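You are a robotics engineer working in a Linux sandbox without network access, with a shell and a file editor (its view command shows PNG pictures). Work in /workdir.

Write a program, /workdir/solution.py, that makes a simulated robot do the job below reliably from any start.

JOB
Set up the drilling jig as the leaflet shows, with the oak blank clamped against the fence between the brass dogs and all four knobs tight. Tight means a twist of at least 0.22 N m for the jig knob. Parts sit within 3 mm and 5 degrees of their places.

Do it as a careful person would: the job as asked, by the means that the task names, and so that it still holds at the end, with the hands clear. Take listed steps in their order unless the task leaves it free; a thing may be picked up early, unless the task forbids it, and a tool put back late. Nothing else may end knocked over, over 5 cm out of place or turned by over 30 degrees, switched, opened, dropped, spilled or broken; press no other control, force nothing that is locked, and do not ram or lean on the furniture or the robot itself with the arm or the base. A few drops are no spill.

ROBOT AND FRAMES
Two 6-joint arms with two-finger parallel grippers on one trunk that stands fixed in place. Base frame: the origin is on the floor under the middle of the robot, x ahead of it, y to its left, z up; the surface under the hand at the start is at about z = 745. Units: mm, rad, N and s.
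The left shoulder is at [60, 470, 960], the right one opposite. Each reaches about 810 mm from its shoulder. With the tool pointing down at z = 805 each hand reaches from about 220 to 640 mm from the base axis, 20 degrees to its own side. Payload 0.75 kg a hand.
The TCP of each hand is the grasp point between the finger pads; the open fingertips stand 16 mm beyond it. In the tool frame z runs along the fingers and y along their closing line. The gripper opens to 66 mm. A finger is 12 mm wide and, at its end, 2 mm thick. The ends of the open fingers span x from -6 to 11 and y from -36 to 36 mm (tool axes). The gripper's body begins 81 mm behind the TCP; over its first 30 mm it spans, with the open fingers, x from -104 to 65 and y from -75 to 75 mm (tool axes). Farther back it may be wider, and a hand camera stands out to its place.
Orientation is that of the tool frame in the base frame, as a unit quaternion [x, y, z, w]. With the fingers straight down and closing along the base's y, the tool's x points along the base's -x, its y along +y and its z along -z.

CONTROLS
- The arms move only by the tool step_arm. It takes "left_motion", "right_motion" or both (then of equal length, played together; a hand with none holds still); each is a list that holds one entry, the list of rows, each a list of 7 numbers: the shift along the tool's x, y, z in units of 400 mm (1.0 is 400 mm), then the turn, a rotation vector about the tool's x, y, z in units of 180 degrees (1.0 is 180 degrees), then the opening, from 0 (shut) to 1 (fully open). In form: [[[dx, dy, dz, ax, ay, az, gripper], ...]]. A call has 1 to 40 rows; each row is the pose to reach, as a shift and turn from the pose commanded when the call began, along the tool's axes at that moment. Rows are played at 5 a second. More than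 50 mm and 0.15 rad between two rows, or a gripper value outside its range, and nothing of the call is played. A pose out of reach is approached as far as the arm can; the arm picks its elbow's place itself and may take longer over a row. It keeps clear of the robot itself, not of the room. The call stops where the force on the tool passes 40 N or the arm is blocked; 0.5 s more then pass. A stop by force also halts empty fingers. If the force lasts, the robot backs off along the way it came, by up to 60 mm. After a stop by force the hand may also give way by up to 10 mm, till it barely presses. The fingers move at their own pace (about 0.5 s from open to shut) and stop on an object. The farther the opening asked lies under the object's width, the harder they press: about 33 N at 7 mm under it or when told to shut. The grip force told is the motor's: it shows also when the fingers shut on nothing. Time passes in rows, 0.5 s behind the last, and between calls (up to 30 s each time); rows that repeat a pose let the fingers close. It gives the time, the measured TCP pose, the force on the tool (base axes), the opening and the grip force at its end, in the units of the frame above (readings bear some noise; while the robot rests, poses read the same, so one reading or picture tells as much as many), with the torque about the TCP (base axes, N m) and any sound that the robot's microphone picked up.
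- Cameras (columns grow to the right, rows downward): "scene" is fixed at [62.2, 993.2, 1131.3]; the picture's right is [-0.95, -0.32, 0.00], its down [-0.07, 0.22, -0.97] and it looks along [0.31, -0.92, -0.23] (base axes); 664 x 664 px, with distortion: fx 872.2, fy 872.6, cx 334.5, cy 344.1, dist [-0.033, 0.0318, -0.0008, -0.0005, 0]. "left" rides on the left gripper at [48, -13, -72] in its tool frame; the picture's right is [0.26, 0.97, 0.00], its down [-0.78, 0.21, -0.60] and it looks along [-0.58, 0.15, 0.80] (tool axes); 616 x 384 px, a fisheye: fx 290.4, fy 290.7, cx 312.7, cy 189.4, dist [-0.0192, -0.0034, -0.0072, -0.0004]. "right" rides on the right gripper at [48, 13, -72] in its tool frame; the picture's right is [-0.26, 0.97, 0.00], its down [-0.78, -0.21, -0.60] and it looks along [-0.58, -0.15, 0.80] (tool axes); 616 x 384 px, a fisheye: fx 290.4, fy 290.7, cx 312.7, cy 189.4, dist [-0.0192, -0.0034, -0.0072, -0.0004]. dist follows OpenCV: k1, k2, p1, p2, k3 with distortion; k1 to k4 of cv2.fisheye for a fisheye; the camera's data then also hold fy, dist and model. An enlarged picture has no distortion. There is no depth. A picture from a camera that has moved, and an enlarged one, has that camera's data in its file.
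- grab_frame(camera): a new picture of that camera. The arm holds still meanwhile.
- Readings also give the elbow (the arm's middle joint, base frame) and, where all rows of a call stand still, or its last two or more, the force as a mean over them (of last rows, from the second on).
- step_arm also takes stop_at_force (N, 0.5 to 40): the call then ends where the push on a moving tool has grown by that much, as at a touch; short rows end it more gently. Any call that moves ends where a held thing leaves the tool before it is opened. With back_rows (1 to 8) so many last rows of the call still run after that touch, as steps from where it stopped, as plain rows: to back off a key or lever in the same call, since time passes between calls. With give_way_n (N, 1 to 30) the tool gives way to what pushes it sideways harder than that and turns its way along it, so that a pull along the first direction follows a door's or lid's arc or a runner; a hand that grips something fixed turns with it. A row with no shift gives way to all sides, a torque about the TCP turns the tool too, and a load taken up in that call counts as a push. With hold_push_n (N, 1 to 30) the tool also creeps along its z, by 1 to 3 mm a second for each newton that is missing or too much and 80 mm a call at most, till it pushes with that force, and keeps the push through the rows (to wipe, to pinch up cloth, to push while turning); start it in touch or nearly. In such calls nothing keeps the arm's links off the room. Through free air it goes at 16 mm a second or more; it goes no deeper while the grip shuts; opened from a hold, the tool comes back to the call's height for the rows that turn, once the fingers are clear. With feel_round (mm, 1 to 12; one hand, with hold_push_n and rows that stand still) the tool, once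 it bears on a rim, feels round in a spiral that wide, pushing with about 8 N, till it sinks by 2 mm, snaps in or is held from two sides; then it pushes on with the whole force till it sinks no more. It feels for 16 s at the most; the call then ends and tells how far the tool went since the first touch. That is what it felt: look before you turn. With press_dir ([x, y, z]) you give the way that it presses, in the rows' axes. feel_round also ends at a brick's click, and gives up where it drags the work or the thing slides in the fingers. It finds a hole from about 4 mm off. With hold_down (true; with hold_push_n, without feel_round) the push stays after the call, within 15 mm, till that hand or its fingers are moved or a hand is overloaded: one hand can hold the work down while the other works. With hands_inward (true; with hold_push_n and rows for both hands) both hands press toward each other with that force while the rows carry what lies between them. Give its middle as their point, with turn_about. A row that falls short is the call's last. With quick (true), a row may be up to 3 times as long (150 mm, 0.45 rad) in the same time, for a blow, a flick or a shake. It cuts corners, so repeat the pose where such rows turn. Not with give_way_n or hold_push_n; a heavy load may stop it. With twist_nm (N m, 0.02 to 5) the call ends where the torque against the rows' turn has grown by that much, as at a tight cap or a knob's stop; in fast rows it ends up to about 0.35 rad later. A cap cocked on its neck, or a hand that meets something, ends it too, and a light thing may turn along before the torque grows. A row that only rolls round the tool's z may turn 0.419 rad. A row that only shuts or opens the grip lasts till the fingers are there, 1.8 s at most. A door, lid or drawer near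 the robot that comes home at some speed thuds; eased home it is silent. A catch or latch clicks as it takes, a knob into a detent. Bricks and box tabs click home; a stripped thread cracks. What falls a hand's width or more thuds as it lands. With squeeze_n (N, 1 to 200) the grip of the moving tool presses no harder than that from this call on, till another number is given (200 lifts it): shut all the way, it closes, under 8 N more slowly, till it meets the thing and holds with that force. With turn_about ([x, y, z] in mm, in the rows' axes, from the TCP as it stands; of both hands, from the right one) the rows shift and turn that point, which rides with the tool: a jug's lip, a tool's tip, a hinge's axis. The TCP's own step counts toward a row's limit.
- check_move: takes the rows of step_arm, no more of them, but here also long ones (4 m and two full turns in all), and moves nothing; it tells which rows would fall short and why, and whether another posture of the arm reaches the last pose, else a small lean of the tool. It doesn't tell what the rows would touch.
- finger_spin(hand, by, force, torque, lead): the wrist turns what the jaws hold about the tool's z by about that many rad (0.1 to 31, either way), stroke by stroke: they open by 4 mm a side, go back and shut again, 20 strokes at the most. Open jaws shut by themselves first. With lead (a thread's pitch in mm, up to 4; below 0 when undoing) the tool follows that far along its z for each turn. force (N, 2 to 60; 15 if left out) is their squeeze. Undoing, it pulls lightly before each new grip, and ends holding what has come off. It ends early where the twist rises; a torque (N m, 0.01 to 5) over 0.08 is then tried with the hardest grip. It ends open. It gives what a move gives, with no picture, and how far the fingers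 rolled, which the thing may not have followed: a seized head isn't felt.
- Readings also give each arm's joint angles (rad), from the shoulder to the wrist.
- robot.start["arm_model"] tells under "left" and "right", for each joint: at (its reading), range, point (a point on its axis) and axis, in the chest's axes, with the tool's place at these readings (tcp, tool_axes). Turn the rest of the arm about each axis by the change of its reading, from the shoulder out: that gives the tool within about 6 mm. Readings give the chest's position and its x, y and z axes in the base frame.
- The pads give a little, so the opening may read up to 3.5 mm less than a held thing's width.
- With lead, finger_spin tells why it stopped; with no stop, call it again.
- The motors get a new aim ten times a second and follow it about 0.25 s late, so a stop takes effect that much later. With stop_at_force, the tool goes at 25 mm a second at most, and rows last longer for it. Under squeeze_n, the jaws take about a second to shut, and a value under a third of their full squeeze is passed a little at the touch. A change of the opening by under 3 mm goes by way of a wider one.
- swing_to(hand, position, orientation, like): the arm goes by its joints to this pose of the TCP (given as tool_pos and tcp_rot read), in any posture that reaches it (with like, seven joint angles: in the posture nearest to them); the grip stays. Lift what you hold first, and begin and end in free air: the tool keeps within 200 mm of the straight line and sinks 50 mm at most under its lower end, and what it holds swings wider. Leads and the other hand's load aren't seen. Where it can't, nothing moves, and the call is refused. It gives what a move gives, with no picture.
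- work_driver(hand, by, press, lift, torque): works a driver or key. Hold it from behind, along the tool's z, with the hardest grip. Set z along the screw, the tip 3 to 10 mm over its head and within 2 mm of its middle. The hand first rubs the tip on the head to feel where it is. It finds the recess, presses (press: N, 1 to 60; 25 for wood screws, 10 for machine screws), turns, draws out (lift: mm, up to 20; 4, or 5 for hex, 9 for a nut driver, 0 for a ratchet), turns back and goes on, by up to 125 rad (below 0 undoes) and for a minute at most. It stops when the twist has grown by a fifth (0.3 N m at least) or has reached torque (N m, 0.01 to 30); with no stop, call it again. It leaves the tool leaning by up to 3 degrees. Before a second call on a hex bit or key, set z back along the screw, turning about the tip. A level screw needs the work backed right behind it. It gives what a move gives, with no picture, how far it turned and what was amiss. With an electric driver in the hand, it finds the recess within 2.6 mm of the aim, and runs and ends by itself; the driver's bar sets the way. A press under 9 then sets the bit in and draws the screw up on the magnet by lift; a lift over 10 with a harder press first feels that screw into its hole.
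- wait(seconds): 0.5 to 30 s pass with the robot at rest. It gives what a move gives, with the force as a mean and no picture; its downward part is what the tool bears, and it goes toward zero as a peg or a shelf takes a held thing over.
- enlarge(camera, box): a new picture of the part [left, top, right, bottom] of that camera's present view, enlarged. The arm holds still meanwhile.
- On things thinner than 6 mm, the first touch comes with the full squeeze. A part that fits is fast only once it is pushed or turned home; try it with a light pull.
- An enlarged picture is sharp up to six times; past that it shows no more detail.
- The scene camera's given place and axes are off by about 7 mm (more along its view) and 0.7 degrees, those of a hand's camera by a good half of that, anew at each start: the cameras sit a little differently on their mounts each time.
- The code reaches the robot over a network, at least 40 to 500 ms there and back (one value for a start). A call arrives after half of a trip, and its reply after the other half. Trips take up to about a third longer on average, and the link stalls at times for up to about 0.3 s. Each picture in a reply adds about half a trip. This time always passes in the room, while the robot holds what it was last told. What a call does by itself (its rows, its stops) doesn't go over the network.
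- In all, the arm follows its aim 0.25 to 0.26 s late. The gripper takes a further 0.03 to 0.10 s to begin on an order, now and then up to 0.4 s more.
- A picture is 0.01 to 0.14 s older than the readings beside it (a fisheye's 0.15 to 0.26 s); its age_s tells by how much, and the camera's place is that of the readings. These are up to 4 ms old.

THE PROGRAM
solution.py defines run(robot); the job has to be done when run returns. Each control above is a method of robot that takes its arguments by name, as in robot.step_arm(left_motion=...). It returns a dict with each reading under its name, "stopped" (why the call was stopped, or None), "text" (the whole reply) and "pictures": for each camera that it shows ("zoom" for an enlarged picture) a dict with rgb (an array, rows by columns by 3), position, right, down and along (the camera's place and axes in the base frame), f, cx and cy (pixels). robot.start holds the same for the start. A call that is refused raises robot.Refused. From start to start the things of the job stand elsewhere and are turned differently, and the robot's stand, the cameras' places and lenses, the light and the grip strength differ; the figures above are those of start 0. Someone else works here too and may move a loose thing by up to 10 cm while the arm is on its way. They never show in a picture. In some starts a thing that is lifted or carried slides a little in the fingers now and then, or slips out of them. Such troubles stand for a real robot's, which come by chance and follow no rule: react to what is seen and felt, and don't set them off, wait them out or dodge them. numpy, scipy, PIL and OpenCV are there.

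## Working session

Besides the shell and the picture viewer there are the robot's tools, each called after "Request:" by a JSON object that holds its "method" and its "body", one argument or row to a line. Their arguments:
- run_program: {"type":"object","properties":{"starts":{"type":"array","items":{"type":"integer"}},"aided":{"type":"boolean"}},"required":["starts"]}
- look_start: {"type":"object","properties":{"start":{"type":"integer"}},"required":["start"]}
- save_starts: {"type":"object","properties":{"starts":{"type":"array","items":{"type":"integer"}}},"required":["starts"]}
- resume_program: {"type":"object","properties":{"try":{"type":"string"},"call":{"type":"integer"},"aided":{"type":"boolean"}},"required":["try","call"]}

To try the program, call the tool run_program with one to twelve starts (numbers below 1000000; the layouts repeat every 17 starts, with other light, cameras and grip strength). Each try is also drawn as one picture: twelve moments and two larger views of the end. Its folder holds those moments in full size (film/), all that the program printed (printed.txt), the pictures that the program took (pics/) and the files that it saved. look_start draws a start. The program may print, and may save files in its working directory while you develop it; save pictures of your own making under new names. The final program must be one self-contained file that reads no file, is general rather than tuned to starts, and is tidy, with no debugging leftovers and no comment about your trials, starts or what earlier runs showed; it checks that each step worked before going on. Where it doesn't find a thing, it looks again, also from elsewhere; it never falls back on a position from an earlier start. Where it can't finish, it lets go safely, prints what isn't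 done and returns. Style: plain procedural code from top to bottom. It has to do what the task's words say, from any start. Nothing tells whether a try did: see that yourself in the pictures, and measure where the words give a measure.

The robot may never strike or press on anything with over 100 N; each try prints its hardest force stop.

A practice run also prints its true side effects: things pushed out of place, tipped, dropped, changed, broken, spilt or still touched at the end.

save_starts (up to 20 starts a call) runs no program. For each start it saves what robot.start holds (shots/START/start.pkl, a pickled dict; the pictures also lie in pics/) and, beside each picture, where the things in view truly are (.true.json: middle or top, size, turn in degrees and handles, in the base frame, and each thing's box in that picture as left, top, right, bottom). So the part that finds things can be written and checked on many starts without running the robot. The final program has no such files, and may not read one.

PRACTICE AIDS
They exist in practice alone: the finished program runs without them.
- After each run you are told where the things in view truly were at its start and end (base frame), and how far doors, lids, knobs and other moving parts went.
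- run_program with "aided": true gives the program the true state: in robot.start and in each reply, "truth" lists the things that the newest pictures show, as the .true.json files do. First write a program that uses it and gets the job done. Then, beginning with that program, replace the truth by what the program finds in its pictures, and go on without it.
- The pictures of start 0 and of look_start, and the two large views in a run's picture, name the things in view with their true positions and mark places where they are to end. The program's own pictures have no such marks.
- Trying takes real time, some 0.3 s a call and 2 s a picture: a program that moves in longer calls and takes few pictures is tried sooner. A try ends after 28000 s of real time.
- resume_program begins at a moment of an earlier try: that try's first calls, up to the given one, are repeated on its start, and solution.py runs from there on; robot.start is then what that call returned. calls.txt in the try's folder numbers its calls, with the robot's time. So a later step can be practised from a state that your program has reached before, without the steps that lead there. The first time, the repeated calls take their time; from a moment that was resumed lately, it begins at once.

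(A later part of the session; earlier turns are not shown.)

```bash
cd /workdir; sed -n 201,420p src/p6.py; cat src/p7.py
```

```text
def move_plate(T):
    """Note the plate's new place, and with it that of all that is on it."""
    WORLD['plate']['pose'] = pose([*T[:2, 3], MAT], rot(heading(T) * Z))
    for part in mounted():
        part['pose'] = WORLD['plate']['pose'] @ part['home']


def in_the_way():
    return things(WORLD['plate']) + [(arm['held']['kind'], held_pose(h)) for h, arm in ARMS.items() if arm['held']]


def measure_plate(view):
    """The plate's pose as this view shows it, or None if it is not where it was. The fence, once on, shows it too."""
    plate, riders = WORLD['plate'], [('fence', part['home']) for part in mounted() if part['kind'] == 'fence']
    found = fit('plate', plate['pose'], [view], (1.3, 1.3, 0.8, 0.2, 0.2, 0.5), (8, 5, 3, 2, 2), in_the_way(), riders=riders)
    WORLD['log'].append(('plate', view, 'plate', found))  # dev
    print('  plate', gap(plate['pose'], found['pose']) * [1, 1, 1, 57, 57, 57], 'match %.2f good %d' % (found['match'], found['good']), np.sqrt(np.diag(found['covariance']))[:3])  # dev
    if found['match'] < 0.5:
        return None
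    move_plate(found['pose'])
    return found['pose']


def overview(h):
    """Measure the whole plate, and the fence on it, from farther away; returns the view."""
    plate = WORLD['plate']
    for yaw in (0.0, 0.6, -0.6):
        centre = apply(plate['pose'], [0, 0, 30])
        view = inspect(h, centre, 250 + 100 * abs(yaw), yaw) or views_of([centre], 300, yaw)[0]
        found = fit('plate', plate['pose'], [view], (5, 5, 1, 0.25, 0.25, 2), (12, 8, 5, 3, 2, 2), in_the_way())
        WORLD['log'].append(('over', view, 'plate', found))  # dev
        print('  overview', gap(plate['pose'], found['pose']) * [1, 1, 1, 57, 57, 57], 'match %.2f good %d' % (found['match'], found['good']))  # dev
        found = found if found['match'] > 0.65 else search_plate(view)
        if found:
            break
    else:
        raise GaveUp('the plate is not to be seen')
    move_plate(found['pose'])
    for part in mounted():
        if part['kind'] == 'fence':
            fence = fit('fence', found['pose'] @ part['home'], [view], (1, 1, 0.2, 0.1, 0.1, 0.5), (5, 3, 2, 2), things(part, plate))
            print('  fence', gap(part['home'], inv(found['pose']) @ fence['pose']) * [1, 1, 1, 57, 57, 57], 'match %.2f' % fence['match'])  # dev
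            part['home'] = inv(found['pose']) @ fence['pose']
    return view


def set_down(h, spot, lands):
    """Lower the held part to a pose from which it comes to rest as lands, and let it go."""
    part = ARMS[h]['held']
    travel(h, shifted(spot @ inv(part['grip']), 25 * Z))
    if holding(h):
        measure_grip(h, look(h))
        T = spot @ inv(part['grip'])
        poise(h, T, part['grip'][:3, 3], 6, 5.0)
        dab(h, T, part['grip'][:3, 3], 0.005)
    print('  set down', spot[:3, 3], gap(spot, held_pose(h)) * [1, 1, 1, 57, 57, 57])  # dev
    let_go(h, 8.0)
    if part['pose'] is not None:
        part['pose'] = pose([*part['pose'][:2, 3], lands[2, 3]], lands[:3, :3])


# ---------------------------------------------------------------- putting parts in

# free: where the part is let go, from its home; stages: how far above that it meets an edge,
# and how widely it is stirred and turned there to find its way in
FITS = {
    'insert': dict(free=(0, 0, 9), stages=[(9, 1.2, 0.012)]),
    'fence': dict(free=(0, 0, 0), stages=[(49, 1.0, 0.008)]),
    'blank': dict(free=(-20, 0, 8), stages=[(12, 1.2, 0.01)]),
    'arm': dict(free=(0, 0, 0), stages=[(27, 1.3, 0), (9, 0, 0.035)]),
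    'dog': dict(free=(0, 0, 0), stages=[(18, 1.3, 0)]),
    'post': dict(free=(0, 0, 0), stages=[(18, 1.3, 0)]),
    'washer': dict(free=(0, 0, 4.5), stages=[(8.5, 1.2, 0)]),
    'knob': dict(free=(0, 0, 11), stages=[(0, 1.2, 0)]),
}


def height_over(h, seat):
    """How high the held part's underside is over its seat; of the fence, the higher end counts."""
    ends = [[-120, 0, 0], [120, 0, 0]] if ARMS[h]['held']['kind'] == 'fence' else [[0, 0, 0]]
    return apply(held_pose(h), ends)[:, 2].max() - seat[2, 3]


def has_sunk(h, seat, level, enough):
    """Whether the pressed part has passed the edge at that level; in doubt it is pressed on from where it is."""
    if level - enough < height_over(h, seat) < level - 1.8:
        shoulder(h, 0.01)
    return height_over(h, seat) < level - enough


def find_way_in(h, seat_of, level, radius, turn, enough=4.0):
    """Dab the part onto its seat, and then all round it, until it sinks in by enough."""
    part, seat = ARMS[h]['held'], seat_of(False)
    for attempt in range(12):
        if attempt:
            shoulder(h, -0.015, 3.0)
        if attempt % 2 == 1 and holding(h):
            seat = seat_of(True)
        wide, phase = np.sqrt(max(attempt - 1, 0)) * 0.6, 2.4 * attempt
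        aim = seat @ pose(wide * radius * rot(phase * Z) @ X, rot(wide * turn * np.sin(1.7 * phase) * Z))
        T, foot = shifted(aim @ inv(part['grip']), level * Z), part['grip'][:3, 3]
        if not holding(h) or joints_for(h, T) is None:
            return False
        line_up(h, T, foot, 0.5, turn / 2 or 0.03)
        before = miss_below(h, T, foot)[0]  # dev
        r = dab(h, T, foot)
        if height_over(h, seat) > level - 0.3:
            r = dab(h, T, foot, 0.016)
        print('  dab', attempt, 'aim', gap(seat, aim)[[0, 1, 5]] * [1, 1, 57], 'poised', -before[[0, 1, 3, 4, 5]] * [1, 1, 57, 57, 57], 'landed', (gap(seat, held_pose(h)) - level * np.r_[Z, 0, 0, 0]) * [1, 1, 1, 57, 57, 57], 'F', r[h + '_ft_force'][2])  # dev
        if has_sunk(h, seat, level, enough):
            return True
        r = stir(h, T, foot, radius, turn, phase)
        print('    stirred', (gap(seat, held_pose(h)) - level * np.r_[Z, 0, 0, 0]) * [1, 1, 1, 57, 57, 57], 'F', r[h + '_ft_force'][2])  # dev
        if has_sunk(h, seat, level, enough):
            return True
    return False


def sink(h, seat, level):
    """Lower the part, which has found its way in, step by step to a height over its seat; stir it where it sticks."""
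    part, stuck = ARMS[h]['held'], 0
    while stuck < 3 and holding(h):
        now, before = held_pose(h), height_over(h, seat)
        height = max(level - 1.5 * (level == 0), before - 10)
        T = pose([*(now[:2, 3] + seat[:2, 3]) / 2, seat[2, 3] + height], seat[:3, :3]) @ inv(part['grip'])
        move_to(h, T, 3.5, free=False)
        print('  sink', (gap(seat, held_pose(h)) - level * np.r_[Z, 0, 0, 0]) * [1, 1, 1, 57, 57, 57], 'F', WORLD['robot'].log[-1]['r'][h + '_ft_force'])  # dev
        if height_over(h, seat) < level + 2.5:
            break
        if height_over(h, seat) > before - 3:
            stuck += 1
            stir(h, true_pose(h), part['grip'][:3, 3], 0.8, 0, stuck)


def seat_finder(plan):
    """A function that gives the pose at which the part is to be let go, if asked from a new picture."""
    h, relative, plates = plan['hand'], inv(WORLD['plate']['pose']) @ plan['target'], [WORLD['plate']['pose']]

    def seat_of(anew):
        if anew:
            view = look(h)
            measure_grip(h, view)
            found = measure_plate(view)
            WORLD['plate']['astray'] = found is None
            plates.append(WORLD['plate']['pose'] if found is None else found)
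        return plates[-1] @ relative
    return seat_of


def approach(plan, seat_of):
    """Carry the part over its place, measure both and come down close."""
    h, part = plan['hand'], plan['part']
    level, relative = FITS[part['kind']]['stages'][0][0], inv(WORLD['plate']['pose']) @ plan['target']
    for attempt in range(2):
        if attempt:
            overview(h)
        if not travel(h, shifted(WORLD['plate']['pose'] @ relative @ inv(part['grip']), (level + 22) * Z)) or not holding(h):
            return False
        seat = seat_of(True)
        if not WORLD['plate']['astray']:
            break
    poise(h, shifted(seat @ inv(part['grip']), level * Z), part['grip'][:3, 3], 6, 3.5)
    return holding(h)


def put_in(plan):
    """Bring the held part to its seat; says whether it is there, ready to be let go."""
    h, kind, seat_of = plan['hand'], plan['part']['kind'], seat_finder(plan)
    stages = FITS[kind]['stages']
    if not approach(plan, seat_of):
        return False
    if kind == 'knob':
        return start_thread(h, seat_of)
    for k, stage in enumerate(stages):
        if not find_way_in(h, seat_of, *stage):
            return False
        sink(h, seat_of(False), stages[k + 1][0] + 6 if k + 1 < len(stages) else 0)
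    return True


# shifts (x, z) and turns from a place, from which fits begin when a part is checked there
CHECKS = {'insert': [(0, 0, 0)], 'washer': [(0, 0, 0), (0, 2.5, 0)],
          'knob': list(product([0], (0, -2.5, 2.5), (0, 0.35, -0.35))),
          'blank': list(product((0, -4, -8), (0, 4), (0, 0.06, -0.06)))}


def see_at(part, place, view):
    """Fit a part near a place on the plate; the result's pose is in the plate's frame.
    In its pocket the insert shows as an inlay, outlined all round by a dark gap."""
    kind, plate = part['kind'].replace('insert', 'inlay'), measure_plate(view)
    plate = WORLD['plate']['pose'] if plate is None else plate
    play = {'blank': 4.0, 'knob': 1.5}.get(kind, 0.6)
    fits = [fit(kind, plate @ shifted(place, [dx, 0, dz]) @ spin(turn), [view], (play, play, 3, 2, 2, 20 if kind == 'knob' else 2),
                (8, 5, 3, 2, 2), things(part), plate) for dx, dz, turn in CHECKS.get(part['kind'], [(0, dz, 0) for dz in (0, 4, 8, 13, 19)])]
    found = max(fits, key=lambda f: f['match'] * min(f['good'], 25))
    fill = 1.0 if kind == 'washer' else filled(kind, found['pose'], [view], things(part))
    WORLD['log'].append(('home', view, kind, found))  # dev
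    print('  home', gap(place, inv(plate) @ found['pose']) * [1, 1, 1, 57, 57, 57], 'match %.2f good %d fill %.2f' % (found['match'], found['good'], fill))  # dev
    sight = view['camera'][:3, 3] - apply(found['pose'], 40 * Z)
    steep = kind in ('dog', 'post') and length(sight[:2]) < 0.33 * sight[2]
    sure = belief(kind, found['match'], fill) > 0.52 and found['good'] > 10 and not steep
    return dict(found, pose=inv(plate) @ found['pose'], world=found['pose'], sure=sure)


def check_at(h, part, place):
    """The fit of a part near a place on the plate, from here or else from other sides; None if it is not there."""
    found = see_at(part, place, look(h))
    for yaw in (0.0, 0.7, -0.7):
        if not found['sure']:
            for view in views_of([apply(WORLD['plate']['pose'], place[:3, 3] + 15 * Z)], 170, yaw, 15 if not yaw else 5):
                found = see_at(part, place, view)
    return found if found['sure'] else None


# ---------------------------------------------------------------- pushing with the fingertips

PRESS_POINTS = {'insert': [(0, 0, 18), (12, 12, 18), (-12, -12, 18), (-12, 12, 18), (12, -12, 18)], 'fence': [(-95, 0, 36), (95, 0, 36)],
                'arm': [(-24, 0, 14)], 'dog': [(0, 0, 40)], 'post': [(0, 0, 45)]}


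def fingertip_plan(maps, places):
    """The cost, the hand, and its pose about its shut fingertips, that reaches all these places most easily."""
    options = [(max(strain(h, shifted(G, place)) for place in places) + (abs(tilt) / 18) ** 1.5, h, G)
               for h, yaw, tilt in product(ARMS, range(0, 360, 15), TILTS) for G in [grasp_at(0, yaw * DEG, tilt * DEG, 0, 0)]]
    best = (np.inf, None, None)
    for cost, h, G in sorted(options, key=lambda option: option[0]):
        if cost < best[0]:
            best = min(best, (cost + max(crowding(maps, shifted(G, place), 0) for place in places), h, G), key=lambda option: option[0])
    return best


def press(part, top, proud):
    """Press a point of a part down by proud, and on with a few newtons; returns the hand used."""
    _, h, G = fingertip_plan(clearance_maps(things(part)), [top + 3 * Z])
    if h is None:
        raise GaveUp('no hand can press it home')
    T, tip = shifted(G, top), inv(G)[:3, 3]
    if travel(h, shifted(T, 25 * Z), 0):
        poise(h, T, tip, 6, 5.0)
        line_up(h, T, tip, 1.0, 0.1)
        r = dab(h, T, tip, 0.017 + min(proud, 10) / 500)
        print('  pressed', h, 'proud %.1f' % proud, gap(T, true_pose(h))[:3], r[h + '_ft_force'])  # dev
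        withdraw(h)
    return h


def rear_of(part, way, level):
    """The point at this level behind a part's middle from which it is pushed along the way."""
    middle = middle_of(part['kind'], part['pose'])
    return np.r_[middle[:2], level] + way * ((apply(part['pose'], part_points(part['kind'])) - middle) @ way).min()


def shove(part, way, level, distance):
    """Push a part along the way with the shut fingertips at this level; returns the hand used."""
    rear = rear_of(part, way, level)
    _, h, G = fingertip_plan(clearance_maps(things(part)), [rear - 12 * way, rear + distance * way])
    if h is None:
        raise GaveUp('no hand can push it')
    tips = apply(G, fingers(0))
    bulge = (tips[tips[:, 2] < apply(part['pose'], part_points(part['kind']))[:, 2].max() - level] @ way).max()
    start = shifted(G, rear - (7 + bulge) * way)
    if travel(h, shifted(start, 35 * Z), 0):
        poise(h, start, inv(G)[:3, 3], 5, 6.0)
        dab(h, start, inv(G)[:3, 3], 0.0)
        move_to(h, shifted(G, rear + (distance - bulge) * way - 1.5 * Z), 3.0, free=False)
        print('  pushed', h, 'tilt %.0f' % np.degrees(np.arccos(-G[2, 2])), 'by %.1f' % distance, apply(true_pose(h) @ inv(G), bulge * way) - rear, WORLD['robot'].log[-1]['r'][h + '_ft_force'])  # dev
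        move_to(h, shifted(true_pose(h), 3 * Z - 9 * way), 5.0, free=False)
        move_to(h, shifted(true_pose(h), 60 * Z), 13.0)
        set_fingers(h, FULL_OPENING)
    return h


def nudge(part):
    """Push a part that is hard to grasp to where there is more room; says whether that was possible."""
    kind, maps, options = part['kind'], clearance_maps(things(part)), []
    points = apply(part['pose'], part_points(kind))
    long_axis = part['pose'][:3, 2 if kind in ('dog', 'post') and abs(part['pose'][2, 2]) < 0.5 else 0]
    for turn, distance in product(np.arange(0, 360, 90 if np.ptp(points[:, :2], axis=0).max() > 45 else 45), (20, 35)):
        way = rot((np.arctan2(long_axis[1], long_axis[0]) + turn * DEG) * Z) @ X
        rear = rear_of(part, way, 0.0)
        level = max(1 - headroom(maps[10], np.array([rear - 10 * way, rear])), points[:, 2].min() + 2.5)
        if level < points[:, 2].max() - 1 and all(headroom(maps[1], points + s * way) > -2.5 for s in range(5, distance + 6, 5)):
            holds = holds_at(kind, shifted(part['pose'], distance * way), maps)
            cost = min((GRASPS[kind][k]['cost'] + cost for (_, k), (cost, _) in holds.items()), default=np.inf)
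            cost += distance / 30 + fingertip_plan(maps, [rear + level * Z + s * way for s in (-12, distance)])[0]
            options.append((cost, way, level, distance))
    cost, *push = min(options, key=lambda option: option[0], default=(np.inf,))
    part['nudged'] += 1
    print('nudge', kind, cost, push)  # dev
    if cost < np.inf:
        shove(part, *push)
        lose(part, shifted(part['pose'], push[0] * push[2]))
    return cost < np.inf


# ---------------------------------------------------------------- knobs

PITCH, LOBE = 1.25, np.pi / 3
KNOB_OPENING, KNOB_SQUEEZE, KNOB_TWIST = 58.0, 14.0, 0.42
FREE_RUN = 33.5


def arc(h, K, G, start, end):
    """Joint targets that turn the hand, at G on a knob, round the knob's axis in K."""
    count = int(abs(end - start) / (0.39 if G[2, 2] < -0.99999999 else 0.135)) + 1
    targets = [joints_near(h, K @ spin(start + (end - start) * (k + 1) / count) @ G) for k in range(count)]
    return [q for q in targets if q is not None] or [ARMS[h]['q']]


def start_thread(h, seat_of):
    """Set the knob on its stud and turn it a little; it has caught the thread when it cannot be lifted."""
    part = ARMS[h]['held']
    for attempt in range(3):
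        if attempt:
            shoulder(h, -0.015, 3.0)
            poise(h, seat_of(True) @ inv(part['grip']), part['grip'][:3, 3], 10, 15.0)
        if not find_way_in(h, seat_of, 0, 1.2, 0, 3.0):
            return False
        seat, K, G = seat_of(False), shifted(held_pose(h), -5 * Z), inv(part['grip'])
        for k in range(3):
            drive(h, arc(h, K, G, -FIRST_TURN * k / 3, -FIRST_TURN * (k + 1) / 3), 40.0, free=False)
        low = height_over(h, seat)
        print('  turned', gap(seat, held_pose(h)) * [1, 1, 1, 57, 57, 57], WORLD['robot'].log[-1]['r'][h + '_ft_force'])  # dev
        shoulder(h, -0.014)
        print('  pulled', gap(seat, held_pose(h)) * [1, 1, 1, 57, 57, 57], WORLD['robot'].log[-1]['r'][h + '_ft_force'])  # dev
        if holding(h) and height_over(h, seat) < min(low + 3, 0):
            return True
    return False


def stroke_plan(part):
    """The hand and grasp that turn a knob farthest at a time, and the knob's headings between which they can."""
    maps, options = clearance_maps(things(part)), []
    K, step = pose(part['pose'][:3, 3]), 5 * DEG
    for h, grasp in product(ARMS, GRASPS['knob']):
        poses = [K @ spin(k * step) @ grasp['pose'] for k in range(72)]
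        joints = [joints_for(h, T, 0.05) if grasp['exact'] and strain(h, T) < np.inf else None for T in poses]
        free = [q is not None and q[2] > 0.62 and crowding(maps, shifted(T, -7 * Z), KNOB_OPENING) < 2 for q, T in zip(joints, poses)]
        run = 0
        for k in range(1, 144):
            here, before = k % 72, (k - 1) % 72
            run = run + 1 if free[here] and free[before] and np.abs(joints[here] - joints[before]).max() < 0.3 else 0
            if run * step > LOBE / 2:
                options.append((4.5 / (run * step) + 0.4 * grasp['cost'], h, grasp['pose'], (k - run) * step, k * step))
    if not options:
        raise GaveUp('no hand can turn the knob')
    return min(options, key=lambda option: option[0])[1:]


def take_knob(h, K, G, start, end, squeeze):
    """Open the fingers, carry them round the knob from one heading to another and shut them on it."""
    arm, targets = ARMS[h], arc(h, K, G, start, end)
    commands = lead(h, arm['q'], targets, np.inf)[0]
    send(h, [arm['q'] + arm['lag'][:, 0]] * 2 * (arm['opening'] == 0) + commands, KNOB_OPENING)
    for _ in range(3):
        if length(gap(true_pose(h), K @ spin(end) @ G)[:3]) > 3:
            drive(h, targets[-1:], 4.0)
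    set_fingers(h, 0, 4, squeeze_n=squeeze)


def turn_knob(h, K, G, start, end, **options):
    """Turn the held knob; returns the heading reached and the twist that the knob withstands there."""
    arm = ARMS[h]
    commands = lead(h, arm['q'], arc(h, K, G, start, end), np.inf)[0]
    reply = send(h, commands + commands[-1:], **options)
    middle, along = (start + end) / 2, true_pose(h)[:3, 2]
    reached = middle + wrap(heading(true_pose(h) @ inv(G)) - middle)
    print('  stroke %.0f of %.0f' % (np.degrees(start - reached), np.degrees(start - end)), gap(K @ spin(reached), true_pose(h) @ inv(G))[:3], 'w', arm['width'], 'tq %.2f' % (np.dot(reply[h + '_torque'], along) / along[2]), 'F', reply[h + '_ft_force'])  # dev
    return reached, np.dot(reply[h + '_torque'], along) / along[2]


def inch_knob(h, K, G, angle, end):
    """Turn the held knob in small steps until it withstands enough twist or its lobes part the fingers."""
    narrowest, felt = ARMS[h]['width'], 0.0
    while angle > end + 0.03 and felt < KNOB_TWIST and 31 < ARMS[h]['width'] < narrowest + 3:
        goal = max(angle - (0.17 if felt < 0.22 else 0.08), end)
        angle, felt = goal, turn_knob(h, K, G, angle, goal)[1]
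        narrowest = min(narrowest, ARMS[h]['width'])
    return angle, felt


def see_knob(h, part):
    """The knob's place and heading as seen from between the open fingers, or None."""
    found = see_at(part, part['home'], look(h))
    if not found['sure']:
        return None
    part['home'] = pose([*part['home'][:2, 3], found['pose'][2, 3]], rot(heading(found['pose']) * Z))
    move_plate(WORLD['plate']['pose'])
    return pose(found['world'][:3, 3]), heading(found['world'])


def tighten(part, home):
    """Screw a started knob down: in long strokes while it surely runs free, then in small steps, so that the
    twist never grows enough to drag the plate. It is tight when it sits on its seat and withstands enough twist."""
    h, G, low, high = stroke_plan(part)
    print('tighten', h, 'tilt %.0f window %.0f' % (np.degrees(np.arccos(-G[2, 2])), np.degrees(high - low)), 'call', WORLD['robot'].n)  # dev
    K, angle = pose(part['pose'][:3, 3]), high
    if not travel(h, shifted(K @ spin(angle) @ G, 35 * Z), KNOB_OPENING):
        return False
    seen, tight, turned, squeeze = see_knob(h, part), False, 0.0, KNOB_SQUEEZE
    if seen:
        move_to(h, seen[0] @ spin(angle) @ G, 7.0)
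    while seen and not tight and turned < 55:
        K, phase = seen
        part['free'] = min(part['free'], (part['home'][2, 3] - home[2, 3]) / PITCH * 2 * np.pi - 1.5)
        if part['free'] > 0.7:
            for _ in range(2 if high - low > 4 else 4):
                take_knob(h, K, G, angle, high, KNOB_SQUEEZE)
                angle, felt = turn_knob(h, K, G, high, max(low, high - part['free']), twist_nm=0.25)
                step = max(high - angle, 0.3)
                K, turned = shifted(K, -step / (2 * np.pi) * PITCH * Z), turned + step
                part['free'] = (part['free'] - step) * (felt < 0.3)
                if part['free'] <= 0.7 or step < high - low - 0.3:
                    break
            felt = 0.0
        else:
            start = high - (high - phase) % LOBE if (high - phase) % LOBE < high - low - 0.2 else high
            take_knob(h, K, G, angle, start, squeeze)
            angle, felt = inch_knob(h, K, G, start, low)
            turned += max(start - angle, 1.0)
            squeeze = min(squeeze + 4 * (angle > low + 0.03), 26)
        set_fingers(h, KNOB_OPENING, 2)
        seen = see_knob(h, part)
        tight = bool(seen) and part['home'][2, 3] - home[2, 3] < 2 and felt >= KNOB_TWIST
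        print('   above %.1f' % (part['home'][2, 3] - home[2, 3]), seen and 'slip %.0f' % np.degrees(wrap(seen[1] - angle, LOBE)), 'turned %.1f free %.1f' % (turned, part['free']), 'TIGHT' * int(tight))  # dev
    set_fingers(h, KNOB_OPENING, 1, squeeze_n=200)
    withdraw(h)
    overview(h)
    return tight
```

```bash
cd /workdir; cat src/p8.py src/devtail.py src/exphead.py src/build.sh src/mk.sh
```

```text
# ---------------------------------------------------------------- the job

# the leaflet's steps in order: part, its name and its home, from its place (mm) and heading (degrees) on the plate
STEPS = [(kind, f'{side} {name}'.strip(), pose((x, sign * y, z), rot(yaw * DEG * Z)))
         for kind, name, (x, y, z), yaw in [('insert', 'square insert', (29, 0, 12), 0), ('fence', 'fence', (70, 0, 30), 90),
                                            ('washer', 'fence washer', (70, 120, 66), 0), ('knob', 'fence knob', (70, 120, 68), 0),
                                            ('dog', 'brass dog', (30, 90.2, 12), 0), ('blank', 'oak blank', (31, 0, 30), 90),
                                            ('post', 'heel post', (-70, 55, 12), 0), ('arm', 'clamp arm', (-22, 55, 48), 0),
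                                            ('washer', 'clamp washer', (-22, 55, 62), 0), ('knob', 'clamp knob', (-22, 55, 64), 0)]
         for side, sign in ([('left', 1), ('right', -1)] if y else [('', 0)])]


def find_plate(views):
    """Find the plate in the first pictures, or else from other places high over the table."""
    places = [('right', -250, 0.2), ('right', -60, 0.3), ('right', -450, 0.2), ('left', 100, 0.3), ('left', 300, 0.2)]
    while views or places:
        if not views:
            h, y, tilt = places.pop(0)
            travel(h, hand_pose([360, y, 1000], 0, tilt))
            views.append(look(h))
        view = views.pop(0)
        found = search_plate(view)
        if found:
            WORLD['plate']['pose'] = found['pose']
            add_sighting(view, found)
            solve_errors()
            return view['hand']
    raise GaveUp('the plate is not to be seen')


def get_bearings(robot):
    """Find the plate, calibrate both arms on it and find the loose parts."""
    WORLD.update(plate=new_part('plate'), mat=np.array([[200.0, -800], [750, 800]]), refuted=[])
    PARTS.extend(new_part(kind) for kind, count in STOCK.items() for _ in range(count))
    views = [make_view(h, robot.start['pictures'][h]) for h in ('right', 'left')]
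    for h, arm in ARMS.items():
        resync(h, arm['command'])
    first = find_plate(views)
    WORLD['mat'] = WORLD['plate']['pose'][:2, 3] + [-50, 0] + np.array([-MAT_HALF, MAT_HALF])
    close = [view for h in sorted(ARMS, key=lambda h: h != first) for view in calibrate(h, 9)]
    views = first_survey()
    for view in close + views:
        aim_view(view)
    for h in ARMS:
        learn_tint(h, [view for view in close + views if view['hand'] == h])
    measure_mat(views)
    bounds = WORLD['mat'] + [[-90], [90]]
    if not locate(STOCK, views, bounds, 0.6):
        views += second_survey()
        locate(STOCK, views, bounds, 0.53)
    add_strips()
    WORLD['log'] += [('survey', view, 'plate', WORLD['plate'].copy()) for view in close + views]  # dev


def next_plan(kind, home):
    """The best plan to bring a loose part of a kind to a home, or None. Parts on that home's side come first."""
    plate = WORLD['plate']['pose']
    goal = plate @ shifted(home, FITS[kind]['free'])
    best, plans = np.inf, [None]
    for aside, part in sorted(((abs(p['pose'][1, 3] - plate[1, 3] - 2.5 * home[1, 3]) / 250, p) for p in loose(kind)), key=lambda option: option[0]):
        if aside + EASY / 2 < best:
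            plan = plan_for(part, goal)
            if plan['cost'] + aside < best:
                best = plan['cost'] + aside
                plans.append(plan)
    return plans[-1]


def put_back(h):
    """Lift the held part clear and return it to where it was taken from."""
    part = ARMS[h]['held']
    move_to(h, shifted(true_pose(h), 40 * Z), 6.0, free=False)
    if holding(h):
        set_down(h, part['last'], part['last'])
    else:
        lose(part, held_pose(h))


def mount(part, home, found):
    """Note that a part is at its home; a knob keeps its height and heading on the thread."""
    knob = part['kind'] == 'knob'
    part.update(home=pose([*home[:2, 3], found[2, 3]], rot(heading(found) * Z)) if knob else home, free=FREE_RUN)
    move_plate(WORLD['plate']['pose'])


def settle(h, part, home):
    """Check a part that lies at or near its home, and push or press it the rest of the way; says whether it is home."""
    kind, place = part['kind'], inv(WORLD['plate']['pose']) @ part['pose']
    home = min(variants(kind, home), key=lambda V: length(gap(V, place)[3:]))
    place = shifted(home, [place[0, 3] - home[0, 3], 0, 0] if kind == 'blank' else 7.5 * Z * (kind == 'knob'))
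    for attempt in range(6):
        found = check_at(h, part, place)
        if found is None:
            lose(part, part['pose'])
            return False
        plate, T = WORLD['plate']['pose'], found['pose']
        if kind == 'insert':
            T = shifted(home, 8 * Z * (found['match'] < 0.9))
        part['pose'], miss = plate @ T, gap(home, T)
        if kind == 'blank':
            short = 80 * abs(miss[5]) - miss[0]
            if short < 1.6 + 0.3 * attempt or miss[2] > 3 or attempt == 5:
                break
            h, place = shove(part, plate[:3, 0], MAT + 38, short + 5 + 2 * attempt), home
        elif kind in PRESS_POINTS:
            points = np.array(PRESS_POINTS[kind])
            proud = (apply(T, points) - apply(home, points))[:, 2]
            k = attempt % 5 if kind == 'insert' else proud.argmax()
            if (proud[k] < 1.6 + 0.4 * attempt and (attempt or kind != 'insert')) or length(miss[:2]) > 5 or attempt == 5:
                break
            h = press(part, apply(part['pose'], points[k]), proud[k])
        else:
            break
    if length(miss[:2]) > 3 or miss[2] > {'knob': 12, 'washer': 5}.get(kind, 3):
        return False
    mount(part, home, T)
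    return True


def lies_near(part, home):
    """Whether a loose part lies where a push or a press may bring it home."""
    kind, place = part['kind'], inv(WORLD['plate']['pose']) @ part['pose']
    miss = min((gap(V, place) for V in variants(kind, home)), key=lambda d: length(d[3:]))
    if kind == 'blank':
        return -26 < miss[0] < 3 and abs(miss[1]) < 2.5 and length(miss[3:]) < 0.15
    return kind != 'knob' and length(miss[:2]) < 4 and length(miss[3:]) < 0.2


def stage(plan):
    """Carry a part to the place from which it is to be taken anew."""
    if pick(plan):
        set_down(plan['hand'], plan['target'], plan['lands'])
        plan['part']['staged'] += 1
        plan['part']['failed'].remove(plan['key'])


def install(kind, home):
    """Bring one part of a kind to its home on the plate, trying again whenever a step fails; returns the part."""
    for attempt in range(14):
        for part in missing(kind):
            if 'last' in part:
                look_for(kind, part.pop('last'))
        for part in loose(kind):
            if lies_near(part, home) and attempt % 2 and settle(busy_hand(), part, home):
                return part
        plan = next_plan(kind, home)
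        if plan is None and missing(kind) and look_for(kind):
            continue
        awkward = loose(kind) if plan is None else [plan['part']] * int(plan['cost'] > 9 + 4 * plan['part']['nudged'] and len(plan['part']['failed']) > 1)
        if any(nudge(part) for part in awkward):
            continue
        if plan is None:
            raise GaveUp('it is not to be seen, or no hand can take it to its place')
        h, part = plan['hand'], plan['part']
        print('==', kind, home[:3, 3], h, 'cost %.1f' % plan['cost'], 'staged' * ('lands' in plan), 'call', WORLD['robot'].n, WORLD['robot'].log[-1]['r'].get('time_s'))  # dev
        if 'lands' in plan:
            stage(plan)
        elif pick(plan) and not put_in(plan):
            put_back(h)
        elif ARMS[h]['held']:
            let_go(h)
            if part['pose'] is not None and settle(h, part, home):
                return part
    raise GaveUp('it did not go in')


def fetch_early():
    """Move the parts that the growing jig would shield to places where they stay within reach."""
    homes = [(kind, WORLD['plate']['pose'] @ home) for kind, _, home in STEPS]
    for kind in ('dog', 'blank', 'post', 'arm', 'knob'):
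        last = max(k for k, step in enumerate(STEPS) if step[0] == kind)
        for part in loose(kind):
            later = clearance_maps(things(part) + homes[:last])
            sources, shielded = (holds_at(kind, part['pose'], maps) for maps in (clearance_maps(things(part)), later))
            ease = [min((GRASPS[kind][k]['cost'] + cost for (_, k), (cost, _) in holds.items()), default=np.inf) for holds in (sources, shielded)]
            print('  early', kind, part['pose'][:3, 3], ease)  # dev
            if ease[1] > max(ease[0] + 1.5, EASY):
                plan = staging_plan(part, sources, seats(kind, homes[last][1], later), later)
                if plan['cost'] < np.inf:
                    stage(plan)


def do_step(kind, home):
    """Put a part in; a knob is also screwed tight, and put on anew if it has come off."""
    if kind == 'knob' and not any(part['kind'] == 'knob' and part['home'][0, 3] < 0 for part in mounted()):
        for blank in [part for part in mounted() if part['kind'] == 'blank']:
            views_of([blank['pose'][:3, 3]], 200)
            if not settle(busy_hand(), blank, blank['home']):
                raise GaveUp('the blank has left its place')
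    part = None
    for _ in range(5):
        part = part or install(kind, home)
        if kind == 'fence':
            overview(busy_hand())
        if kind != 'knob' or tighten(part, home):
            return
        if check_at(busy_hand(), part, part['home']) is None:
            lose(part, part['pose'])
            part = None
    raise GaveUp('it did not come tight')


def run(robot):
    begin(robot)
    WORLD['log'] = Log()  # dev
    steps = list(STEPS)
    try:
        get_bearings(robot)
        fetch_early()
        while steps:
            keep_state(len(STEPS) - len(steps))  # dev
            do_step(steps[0][0], steps[0][2])
            steps.pop(0)
        print('The jig is set up.')
    except (GaveUp, robot.Refused) as reason:
        print(f'Stopped at the {steps[0][1]}: {reason}. Not done: {", ".join(step[1] for step in steps)}.')
    for h, arm in ARMS.items():
        if arm['held']:
            put_back(h)
        park(h)


import contextlib, pickle, time, traceback
np.set_printoptions(suppress=True, linewidth=220, precision=1)
class Budget(Exception): pass
class Proxy:
    def __init__(s,robot,n=0): s.r=robot; s.start=robot.start; s.Refused=robot.Refused; s.n=n; s.log=[]; s.limit=n+200
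    def __getattr__(s,name):
        f=getattr(s.r,name)
        def g(**kw):
            if s.n>s.limit: s.limit+=60; raise Budget()
            t=time.time(); before={h:a['command'].copy() for h,a in ARMS.items()}; r=f(**kw); s.n+=1
            s.log.append(dict(before=before,kw=kw,n=s.n,name=name,dt=time.time()-t,rows=len((kw.get('left_motion') or kw.get('right_motion') or [[]])[0]),r={k:v for k,v in r.items() if k!='pictures'}) if name!='grab_frame' else dict(s.log[-1] if s.log else dict(r={}),n=s.n,name=name,rows=0,before=before,dt=time.time()-t))
            odd=' | '.join(l for l in r['text'].split('\n') if not l.startswith(('left','right','chest','time'))) if name=='step_arm' else ''
            if r.get('stopped') or odd: print('#',s.n,'STOPPED' if r.get('stopped') else 'NOTE',r.get('stopped'),odd[:200])
            return r
        return g
def keep_state(k):
    W={a:b for a,b in WORLD.items() if a not in('robot','log')}; pickle.dump((WORLD['robot'].n,W,ARMS,PARTS),open(f'state{k}.pkl','wb')); dump()
def dump():
    pickle.dump(list(WORLD.get('log',[])),open('views.pkl','wb')); pickle.dump(WORLD['robot'].log,open('calls.pkl','wb'))
class Log(list):
    def append(s,e):
        t,v,k,f=e
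        if 'packed' not in v: v['packed']=dict(v,rgb=cv2.imencode('.jpg',v['rgb'],[cv2.IMWRITE_JPEG_QUALITY,97,cv2.IMWRITE_JPEG_SAMPLING_FACTOR,cv2.IMWRITE_JPEG_SAMPLING_FACTOR_444])[1],clear=np.packbits(v['clear']),open=np.packbits(v['open']),call=WORLD['robot'].n) if 'rgb' in v else {}
        list.append(s,(t,v['packed'],k,dict(f,others=things())))
    def __iadd__(s,L):
        for e in L: s.append(e)
        return s
job=run
import os
START=int(os.getcwd().split('start')[-1]) if 'start' in os.getcwd() else -1
SKIP={}; BUDGET=220; FAILS=[]; MAXFAIL=2
real_step=do_step
def do_step(kind,home):
    k=[i for i,s in enumerate(STEPS) if s[0]==kind and length(home[:3,3]-s[2][:3,3])<1][0]; rb=WORLD['robot']
    if k in SKIP.get(START,()): return
    rb.limit=rb.n+BUDGET+200*(kind=='knob')
    try: real_step(kind,home)
    except (Budget,GaveUp) as e:
        print('STEP FAILED',k,kind,repr(e)); FAILS.append(k); rb.limit=rb.n+80
        if len(FAILS)>=MAXFAIL: raise GaveUp('dev abort')
        for h,arm in ARMS.items():
            if arm['held']: put_back(h)
            elif not arm['parked']: set_fingers(h,max(arm['width'],arm['opening'])+10,squeeze_n=200); withdraw(h)
    rb.limit=rb.n+80
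def run(robot):
    t0=time.time(); rb=Proxy(robot)
    with open('out.txt','w',buffering=1) as f, contextlib.redirect_stdout(f):
        try: job(rb)
        except Exception: traceback.print_exc(file=f)
        dump(); print('fails',FAILS,'calls',rb.n,'real %d'%(time.time()-t0))
    print(''.join(open('out.txt').readlines()[-2:])[:300])

def load_state(path):
    n,W,A,P=pickle.load(open(path,'rb')); rb=WORLD['robot']; WORLD.update(W); ARMS.clear(); ARMS.update(A); PARTS[:]=P; rb.n=n; WORLD['log']=Log(); note(rb.start)
def of(kind): return [p for p in PARTS if p['kind']==kind]
def extra(r): return ' | '.join(l for l in r['text'].split('\n') if not l.startswith(('left','right','chest','time')))
def step_home(k): return STEPS[k][0],STEPS[k][2]
def truth_near(h,name,T,tag):
    r=WORLD['robot'].grab_frame(camera=h); v=make_view(h,r['pictures'][h]); L=r['truth']; L=L if isinstance(L,list) else L.get('things',L)
    pl=[t for t in L if 'plate' in t['name']]
    c=[t for t in L if name in t['name']]
    if c:
        t=min(c,key=lambda t:length(np.array(t['centre'])-T)); print('TRUTH',tag,'mine',T,'true',t['centre'],t['foot_top_z'],'tilt',t['tilt'],'diff',np.array(t['centre'])-T,'plate',pl and pl[0]['centre'],WORLD['plate']['pose'][:3,3],'tool',true_pose(h)[:3,3])
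    else: print('TRUTH',tag,'not seen')
    WORLD['log'].append((tag,v,'plate',WORLD['plate'].copy())); return v
def job(robot):
    WORLD.clear(); WORLD['robot']=robot; body(robot)
#!/bin/bash
cd /workdir/src; cat p[0-9].py > /workdir/dev/core.py; cat p[0-9].py devtail.py > /workdir/dev/full.py
#!/bin/bash
cd /workdir; src/build.sh; cat dev/full.py src/exphead.py dev/$1 > solution.py
```

```bash
cd /workdir; src/build.sh; cp dev/full.py solution.py; grep -n "^SKIP" solution.py
```

```text
2093:SKIP={}; BUDGET=220; FAILS=[]; MAXFAIL=2
```

Request:
{"method": "run_program", "body": {
  "starts": [17,20,21,25,31,32]
}}

```text
start 17: the program ran to its end; ended at 1894 s after 949 calls; force stops 0; side effects: none; picture: runs/024_start17/film.png
truly, at the start (base frame, mm): drilling jig plate middle [470.0, -170.0, 796.0], turned -90.0 degrees; square insert middle [450.0, 50.0, 765.0], turned -90.0 degrees; cherry fence middle [320.0, -170.0, 774.0], turned -90.0 degrees; oak blank middle [535.0, -450.0, 765.0], turned -90.0 degrees; brass dog middle [535.0, 40.0, 776.0], turned -90.0 degrees; blue heel post middle [388.0, 193.0, 778.0], turned 73.0 degrees; red clamp arm middle [410.0, -458.0, 763.0], turned 90.0 degrees; brass dog middle [535.0, 100.0, 776.0], turned -90.0 degrees; blue heel post middle [528.0, 165.0, 778.0], turned 71.0 degrees; red clamp arm middle [367.0, -590.0, 752.0], turned -90.0 degrees; wide washer middle [358.0, 40.0, 765.0], turned -90.0 degrees; wide washer middle [358.0, -380.0, 765.0], turned -90.0 degrees; wide washer middle [302.0, 40.0, 765.0], turned -90.0 degrees; wide washer middle [302.0, -380.0, 765.0], turned -90.0 degrees; jig knob middle [315.0, 110.0, 767.0], turned -90.0 degrees; jig knob middle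 [315.0, -450.0, 767.0], turned -90.0 degrees
truly, at the end (base frame, mm): drilling jig plate middle [469.0, -173.0, 796.0], turned -90.0 degrees; square insert middle [497.0, -173.0, 777.0], turned -91.0 degrees; cherry fence middle [539.0, -173.0, 804.0], turned -91.0 degrees; oak blank middle [500.0, -172.0, 795.0], turned -91.0 degrees; brass dog middle [498.0, -263.0, 788.0], turned 31.0 degrees; blue heel post middle [399.0, -228.0, 790.0], turned 29.0 degrees; red clamp arm middle [447.0, -118.0, 811.0], turned -91.0 degrees; blue heel post middle [399.0, -117.0, 790.0], turned 37.0 degrees; red clamp arm middle [446.0, -228.0, 811.0], turned -90.0 degrees; wide washer middle [447.0, -118.0, 819.0], turned -160.0 degrees; wide washer middle [537.0, -293.0, 823.0], turned -91.0 degrees; jig knob middle [540.0, -53.0, 835.0], turned -144.0 degrees; jig knob middle [538.0, -293.0, 835.0], turned -95.0 degrees; jig knob middle [330.0, 192.0, 767.0], turned -173.0 degrees; jig knob middle [446.0, -227.0, 831.0], turned 136.0 degrees; drilling jig kit board middle [421.0, -170.0, 754.0], turned -90.0 degrees
The jig is set up.
fails [15] calls 949 real 2365

start 20: the program ran to its end; ended at 1415 s after 728 calls; force stops 0; side effects: none; picture: runs/024_start20/film.png
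truly, at the start (base frame, mm): drilling jig plate middle [470.0, -170.0, 796.0], turned -90.0 degrees; square insert middle [437.0, 27.0, 765.0], turned -88.0 degrees; cherry fence middle [320.0, -170.0, 774.0], turned -90.0 degrees; oak blank middle [535.0, -450.0, 765.0], turned -90.0 degrees; brass dog middle [535.0, 40.0, 776.0], turned -90.0 degrees; blue heel post middle [528.0, 168.0, 778.0], turned -110.0 degrees; red clamp arm middle [385.0, -593.0, 759.0], turned 64.0 degrees; brass dog middle [535.0, 100.0, 776.0], turned -90.0 degrees; blue heel post middle [226.0, 6.0, 753.0], turned -85.0 degrees; red clamp arm middle [636.0, -443.0, 758.0], turned 103.0 degrees; wide washer middle [358.0, 40.0, 765.0], turned -90.0 degrees; wide washer middle [358.0, -380.0, 765.0], turned -90.0 degrees; wide washer middle [302.0, 40.0, 765.0], turned -90.0 degrees; wide washer middle [302.0, -380.0, 765.0], turned -90.0 degrees; jig knob middle [315.0, 110.0, 767.0], turned -90.0 degrees; jig knob middle [315.0, -450.0, 767.0], turned -90.0 degrees
truly, at the end (base frame, mm): drilling jig plate middle [470.0, -171.0, 796.0], turned -92.0 degrees; square insert middle [498.0, -172.0, 785.0], turned 178.0 degrees; cherry fence middle [540.0, -173.0, 804.0], turned -92.0 degrees; oak blank middle [499.0, -171.0, 804.0], turned 88.0 degrees; brass dog middle [498.0, -262.0, 788.0], turned 175.0 degrees; blue heel post middle [528.0, 168.0, 778.0], turned -110.0 degrees; red clamp arm middle [385.0, -594.0, 759.0], turned 65.0 degrees; brass dog middle [514.0, -78.0, 806.0], turned 23.0 degrees; blue heel post middle [226.0, 6.0, 753.0], turned -85.0 degrees; red clamp arm middle [636.0, -443.0, 758.0], turned 103.0 degrees; wide washer middle [543.0, -53.0, 823.0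], turned -71.0 degrees; wide washer middle [358.0, -380.0, 765.0], turned -90.0 degrees; wide washer middle [302.0, 40.0, 765.0], turned -90.0 degrees; wide washer middle [537.0, -293.0, 823.0], turned -100.0 degrees; jig knob middle [543.0, -53.0, 835.0], turned -139.0 degrees; jig knob middle [537.0, -293.0, 835.0], turned -94.0 degrees
Stopped at the oak blank: dev abort. Not done: oak blank, left heel post, right heel post, left clamp arm, right clamp arm, left clamp washer, right clamp washer, left clamp knob, right clamp knob.
fails [0, 8] calls 728 real 1844

start 21: the program ran to its end; ended at 1790 s after 1082 calls; force stops 0; side effects: dt washer2 is still touched; picture: runs/024_start21/film.png
truly, at the start (base frame, mm): drilling jig plate middle [520.0, -70.0, 796.0], turned -90.0 degrees; square insert middle [484.0, 150.0, 765.0], turned 22.0 degrees; cherry fence middle [370.0, -70.0, 774.0], turned -90.0 degrees; oak blank middle [585.0, -350.0, 765.0], turned -90.0 degrees; brass dog middle [585.0, 140.0, 776.0], turned -90.0 degrees; blue heel post middle [429.0, 264.0, 778.0], turned -99.0 degrees; red clamp arm middle [660.0, -403.0, 757.0], turned 9.0 degrees; brass dog middle [585.0, 200.0, 776.0], turned -90.0 degrees; blue heel post middle [287.0, 40.0, 767.0], turned -150.0 degrees; red clamp arm middle [412.0, -494.0, 752.0], turned -81.0 degrees; wide washer middle [408.0, 140.0, 765.0], turned -90.0 degrees; wide washer middle [408.0, -280.0, 765.0], turned -90.0 degrees; wide washer middle [352.0, 140.0, 765.0], turned -90.0 degrees; wide washer middle [352.0, -280.0, 765.0], turned -90.0 degrees; jig knob middle [365.0, 210.0, 767.0], turned -90.0 degrees; jig knob middle [365.0, -350.0, 767.0], turned -90.0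 degrees
truly, at the end (base frame, mm): drilling jig plate middle [516.0, -68.0, 796.0], turned -89.0 degrees; square insert middle [546.0, -67.0, 777.0], turned 91.0 degrees; cherry fence middle [586.0, -66.0, 804.0], turned -89.0 degrees; oak blank middle [547.0, -66.0, 795.0], turned -89.0 degrees; brass dog middle [548.0, -157.0, 788.0], turned -14.0 degrees; blue heel post middle [447.0, -123.0, 790.0], turned 7.0 degrees; red clamp arm middle [664.0, -402.0, 752.0], turned 6.0 degrees; brass dog middle [544.0, 24.0, 788.0], turned -78.0 degrees; blue heel post middle [445.0, -14.0, 790.0], turned -165.0 degrees; red clamp arm middle [494.0, -13.0, 811.0], turned -89.0 degrees; wide washer middle [584.0, 53.0, 823.0], turned 53.0 degrees; wide washer middle [588.0, -186.0, 823.0], turned -84.0 degrees; wide washer middle [303.0, 441.0, 968.0], turned -10.0 degrees; wide washer middle [494.0, -13.0, 819.0], turned -66.0 degrees; jig knob middle [585.0, 54.0, 835.0], turned 80.0 degrees; jig knob middle [589.0, -186.0, 835.0], turned -97.0 degrees
Stopped at the right clamp washer: dev abort. Not done: right clamp washer, left clamp knob, right clamp knob.
fails [12, 14] calls 1082 real 2243

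start 25: the program ran to its end; ended at 2597 s after 1473 calls; force stops 1, the hardest at 40 N; side effects: none; picture: runs/024_start25/film.png
truly, at the start (base frame, mm): drilling jig plate middle [520.0, -220.0, 796.0], turned -90.0 degrees; square insert middle [305.0, -79.0, 765.0], turned 12.0 degrees; cherry fence middle [370.0, -220.0, 774.0], turned -90.0 degrees; oak blank middle [585.0, -500.0, 765.0], turned -90.0 degrees; brass dog middle [585.0, -10.0, 776.0], turned -90.0 degrees; blue heel post middle [477.0, 70.0, 778.0], turned -33.0 degrees; red clamp arm middle [479.0, -448.0, 763.0], turned 12.0 degrees; brass dog middle [579.0, 68.0, 776.0], turned 58.0 degrees; blue heel post middle [630.0, 66.0, 778.0], turned 75.0 degrees; red clamp arm middle [412.0, -638.0, 759.0], turned 74.0 degrees; wide washer middle [408.0, -10.0, 765.0], turned -90.0 degrees; wide washer middle [408.0, -430.0, 765.0], turned -90.0 degrees; wide washer middle [352.0, -10.0, 765.0], turned -90.0 degrees; wide washer middle [352.0, -430.0, 765.0], turned -90.0 degrees; jig knob middle [365.0, 60.0, 767.0], turned -90.0 degrees; jig knob middle [365.0, -500.0, 767.0], turned -90.0 degrees
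truly, at the end (base frame, mm): drilling jig plate middle [515.0, -222.0, 796.0], turned -90.0 degrees; cherry fence middle [585.0, -222.0, 804.0], turned -90.0 degrees; oak blank middle [546.0, -220.0, 795.0], turned 90.0 degrees; brass dog middle [545.0, -311.0, 788.0], turned -118.0 degrees; blue heel post middle [445.0, -166.0, 790.0], turned -45.0 degrees; red clamp arm middle [493.0, -166.0, 811.0], turned -90.0 degrees; brass dog middle [545.0, -131.0, 788.0], turned 14.0 degrees; blue heel post middle [445.0, -277.0, 790.0], turned 15.0 degrees; red clamp arm middle [493.0, -276.0, 811.0], turned -90.0 degrees; wide washer middle [585.0, -102.0, 823.0], turned -84.0 degrees; wide washer middle [492.0, -167.0, 821.0], turned -61.0 degrees; wide washer middle [585.0, -341.0, 823.0], turned -74.0 degrees; jig knob middle [585.0, -102.0, 835.0], turned -97.0 degrees; jig knob middle [585.0, -342.0, 835.0], turned -49.0 degrees; jig knob middle [493.0, -277.0, 829.0], turned -114.0 degrees; jig knob middle [493.0, -167.0, 833.0], turned 146.0 degrees
# 1473 NOTE None stops so far: 1, the hardest at 40 N
fails [14] calls 1473 real 3367

start 31: the program ran to its end; ended at 1362 s after 850 calls; force stops 0; side effects: none; picture: runs/024_start31/film.png
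truly, at the start (base frame, mm): drilling jig plate middle [520.0, -220.0, 796.0], turned -90.0 degrees; square insert middle [520.0, 6.0, 765.0], turned -10.0 degrees; cherry fence middle [370.0, -220.0, 774.0], turned -90.0 degrees; oak blank middle [585.0, -500.0, 765.0], turned -90.0 degrees; brass dog middle [585.0, -10.0, 776.0], turned -90.0 degrees; blue heel post middle [428.0, 44.0, 778.0], turned -79.0 degrees; red clamp arm middle [484.0, -628.0, 762.0], turned 12.0 degrees; brass dog middle [601.0, 49.0, 776.0], turned -95.0 degrees; blue heel post middle [286.0, -70.0, 767.0], turned 40.0 degrees; red clamp arm middle [384.0, -648.0, 752.0], turned -106.0 degrees; wide washer middle [408.0, -10.0, 765.0], turned -90.0 degrees; wide washer middle [408.0, -430.0, 765.0], turned -90.0 degrees; wide washer middle [352.0, -10.0, 765.0], turned -90.0 degrees; wide washer middle [352.0, -430.0, 765.0], turned -90.0 degrees; jig knob middle [365.0, 60.0, 767.0], turned -90.0 degrees; jig knob middle [365.0, -500.0, 767.0], turned -90.0 degrees
truly, at the end (base frame, mm): drilling jig plate middle [521.0, -221.0, 796.0], turned -91.0 degrees; cherry fence middle [591.0, -222.0, 804.0], turned -91.0 degrees; oak blank middle [552.0, -220.0, 795.0], turned -91.0 degrees; brass dog middle [549.0, -312.0, 788.0], turned 16.0 degrees; blue heel post middle [449.0, -274.0, 790.0], turned -111.0 degrees; red clamp arm middle [500.0, -165.0, 811.0], turned -91.0 degrees; brass dog middle [552.0, -131.0, 788.0], turned 19.0 degrees; blue heel post middle [452.0, -164.0, 790.0], turned 9.0 degrees; red clamp arm middle [497.0, -276.0, 811.0], turned -91.0 degrees; wide washer middle [594.0, -102.0, 823.0], turned -81.0 degrees; wide washer middle [588.0, -341.0,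 823.0], turned -70.0 degrees; wide washer middle [497.0, -276.0, 819.0], turned -83.0 degrees; jig knob middle [593.0, -102.0, 835.0], turned -143.0 degrees; jig knob middle [588.0, -342.0, 835.0], turned -95.0 degrees; jig knob middle [346.0, 147.0, 767.0], turned -2.0 degrees; jig knob middle [497.0, -275.0, 831.0], turned -50.0 degrees
The jig is set up.
fails [15] calls 850 real 1834

start 32: the program ran to its end; ended at 2125 s after 1079 calls; force stops 0; side effects: none; picture: runs/024_start32/film.png
truly, at the start (base frame, mm): drilling jig plate middle [520.0, -120.0, 796.0], turned -90.0 degrees; square insert middle [306.0, 24.0, 765.0], turned -75.0 degrees; cherry fence middle [370.0, -120.0, 774.0], turned -90.0 degrees; oak blank middle [585.0, -400.0, 765.0], turned -90.0 degrees; brass dog middle [585.0, 90.0, 776.0], turned -90.0 degrees; blue heel post middle [276.0, 103.0, 753.0], turned -89.0 degrees; red clamp arm middle [638.0, -450.0, 763.0], turned -179.0 degrees; brass dog middle [585.0, 150.0, 776.0], turned -90.0 degrees; blue heel post middle [531.0, 243.0, 778.0], turned 147.0 degrees; red clamp arm middle [494.0, -477.0, 763.0], turned -20.0 degrees; wide washer middle [408.0, 90.0, 765.0], turned -90.0 degrees; wide washer middle [408.0, -330.0, 765.0], turned -90.0 degrees; wide washer middle [352.0, 90.0, 765.0], turned -90.0 degrees; wide washer middle [352.0, -330.0, 765.0], turned -90.0 degrees; jig knob middle [365.0, 160.0, 767.0], turned -90.0 degrees; jig knob middle [365.0, -400.0, 767.0], turned -90.0 degrees
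truly, at the end (base frame, mm): drilling jig plate middle [515.0, -119.0, 796.0], turned -89.0 degrees; cherry fence middle [585.0, -119.0, 804.0], turned 91.0 degrees; oak blank middle [546.0, -117.0, 795.0], turned -89.0 degrees; brass dog middle [545.0, -209.0, 788.0], turned -14.0 degrees; red clamp arm middle [493.0, -65.0, 811.0], turned -90.0 degrees; brass dog middle [543.0, -28.0, 788.0], turned -164.0 degrees; blue heel post middle [444.0, -65.0, 790.0], turned 121.0 degrees; red clamp arm middle [494.0, -174.0, 811.0], turned -88.0 degrees; jig knob middle [583.0, 2.0, 835.0], turned -144.0 degrees; jig knob middle [587.0, -238.0, 835.0], turned -96.0 degrees; jig knob middle [493.0, -174.0, 831.0], turned -149.0 degrees; jig knob middle [492.0, -64.0, 831.0], turned -93.0 degrees; drilling jig kit board middle [470.0, -120.0, 754.0], turned -90.0 degrees
The jig is set up.
fails [] calls 1079 real 2871
```

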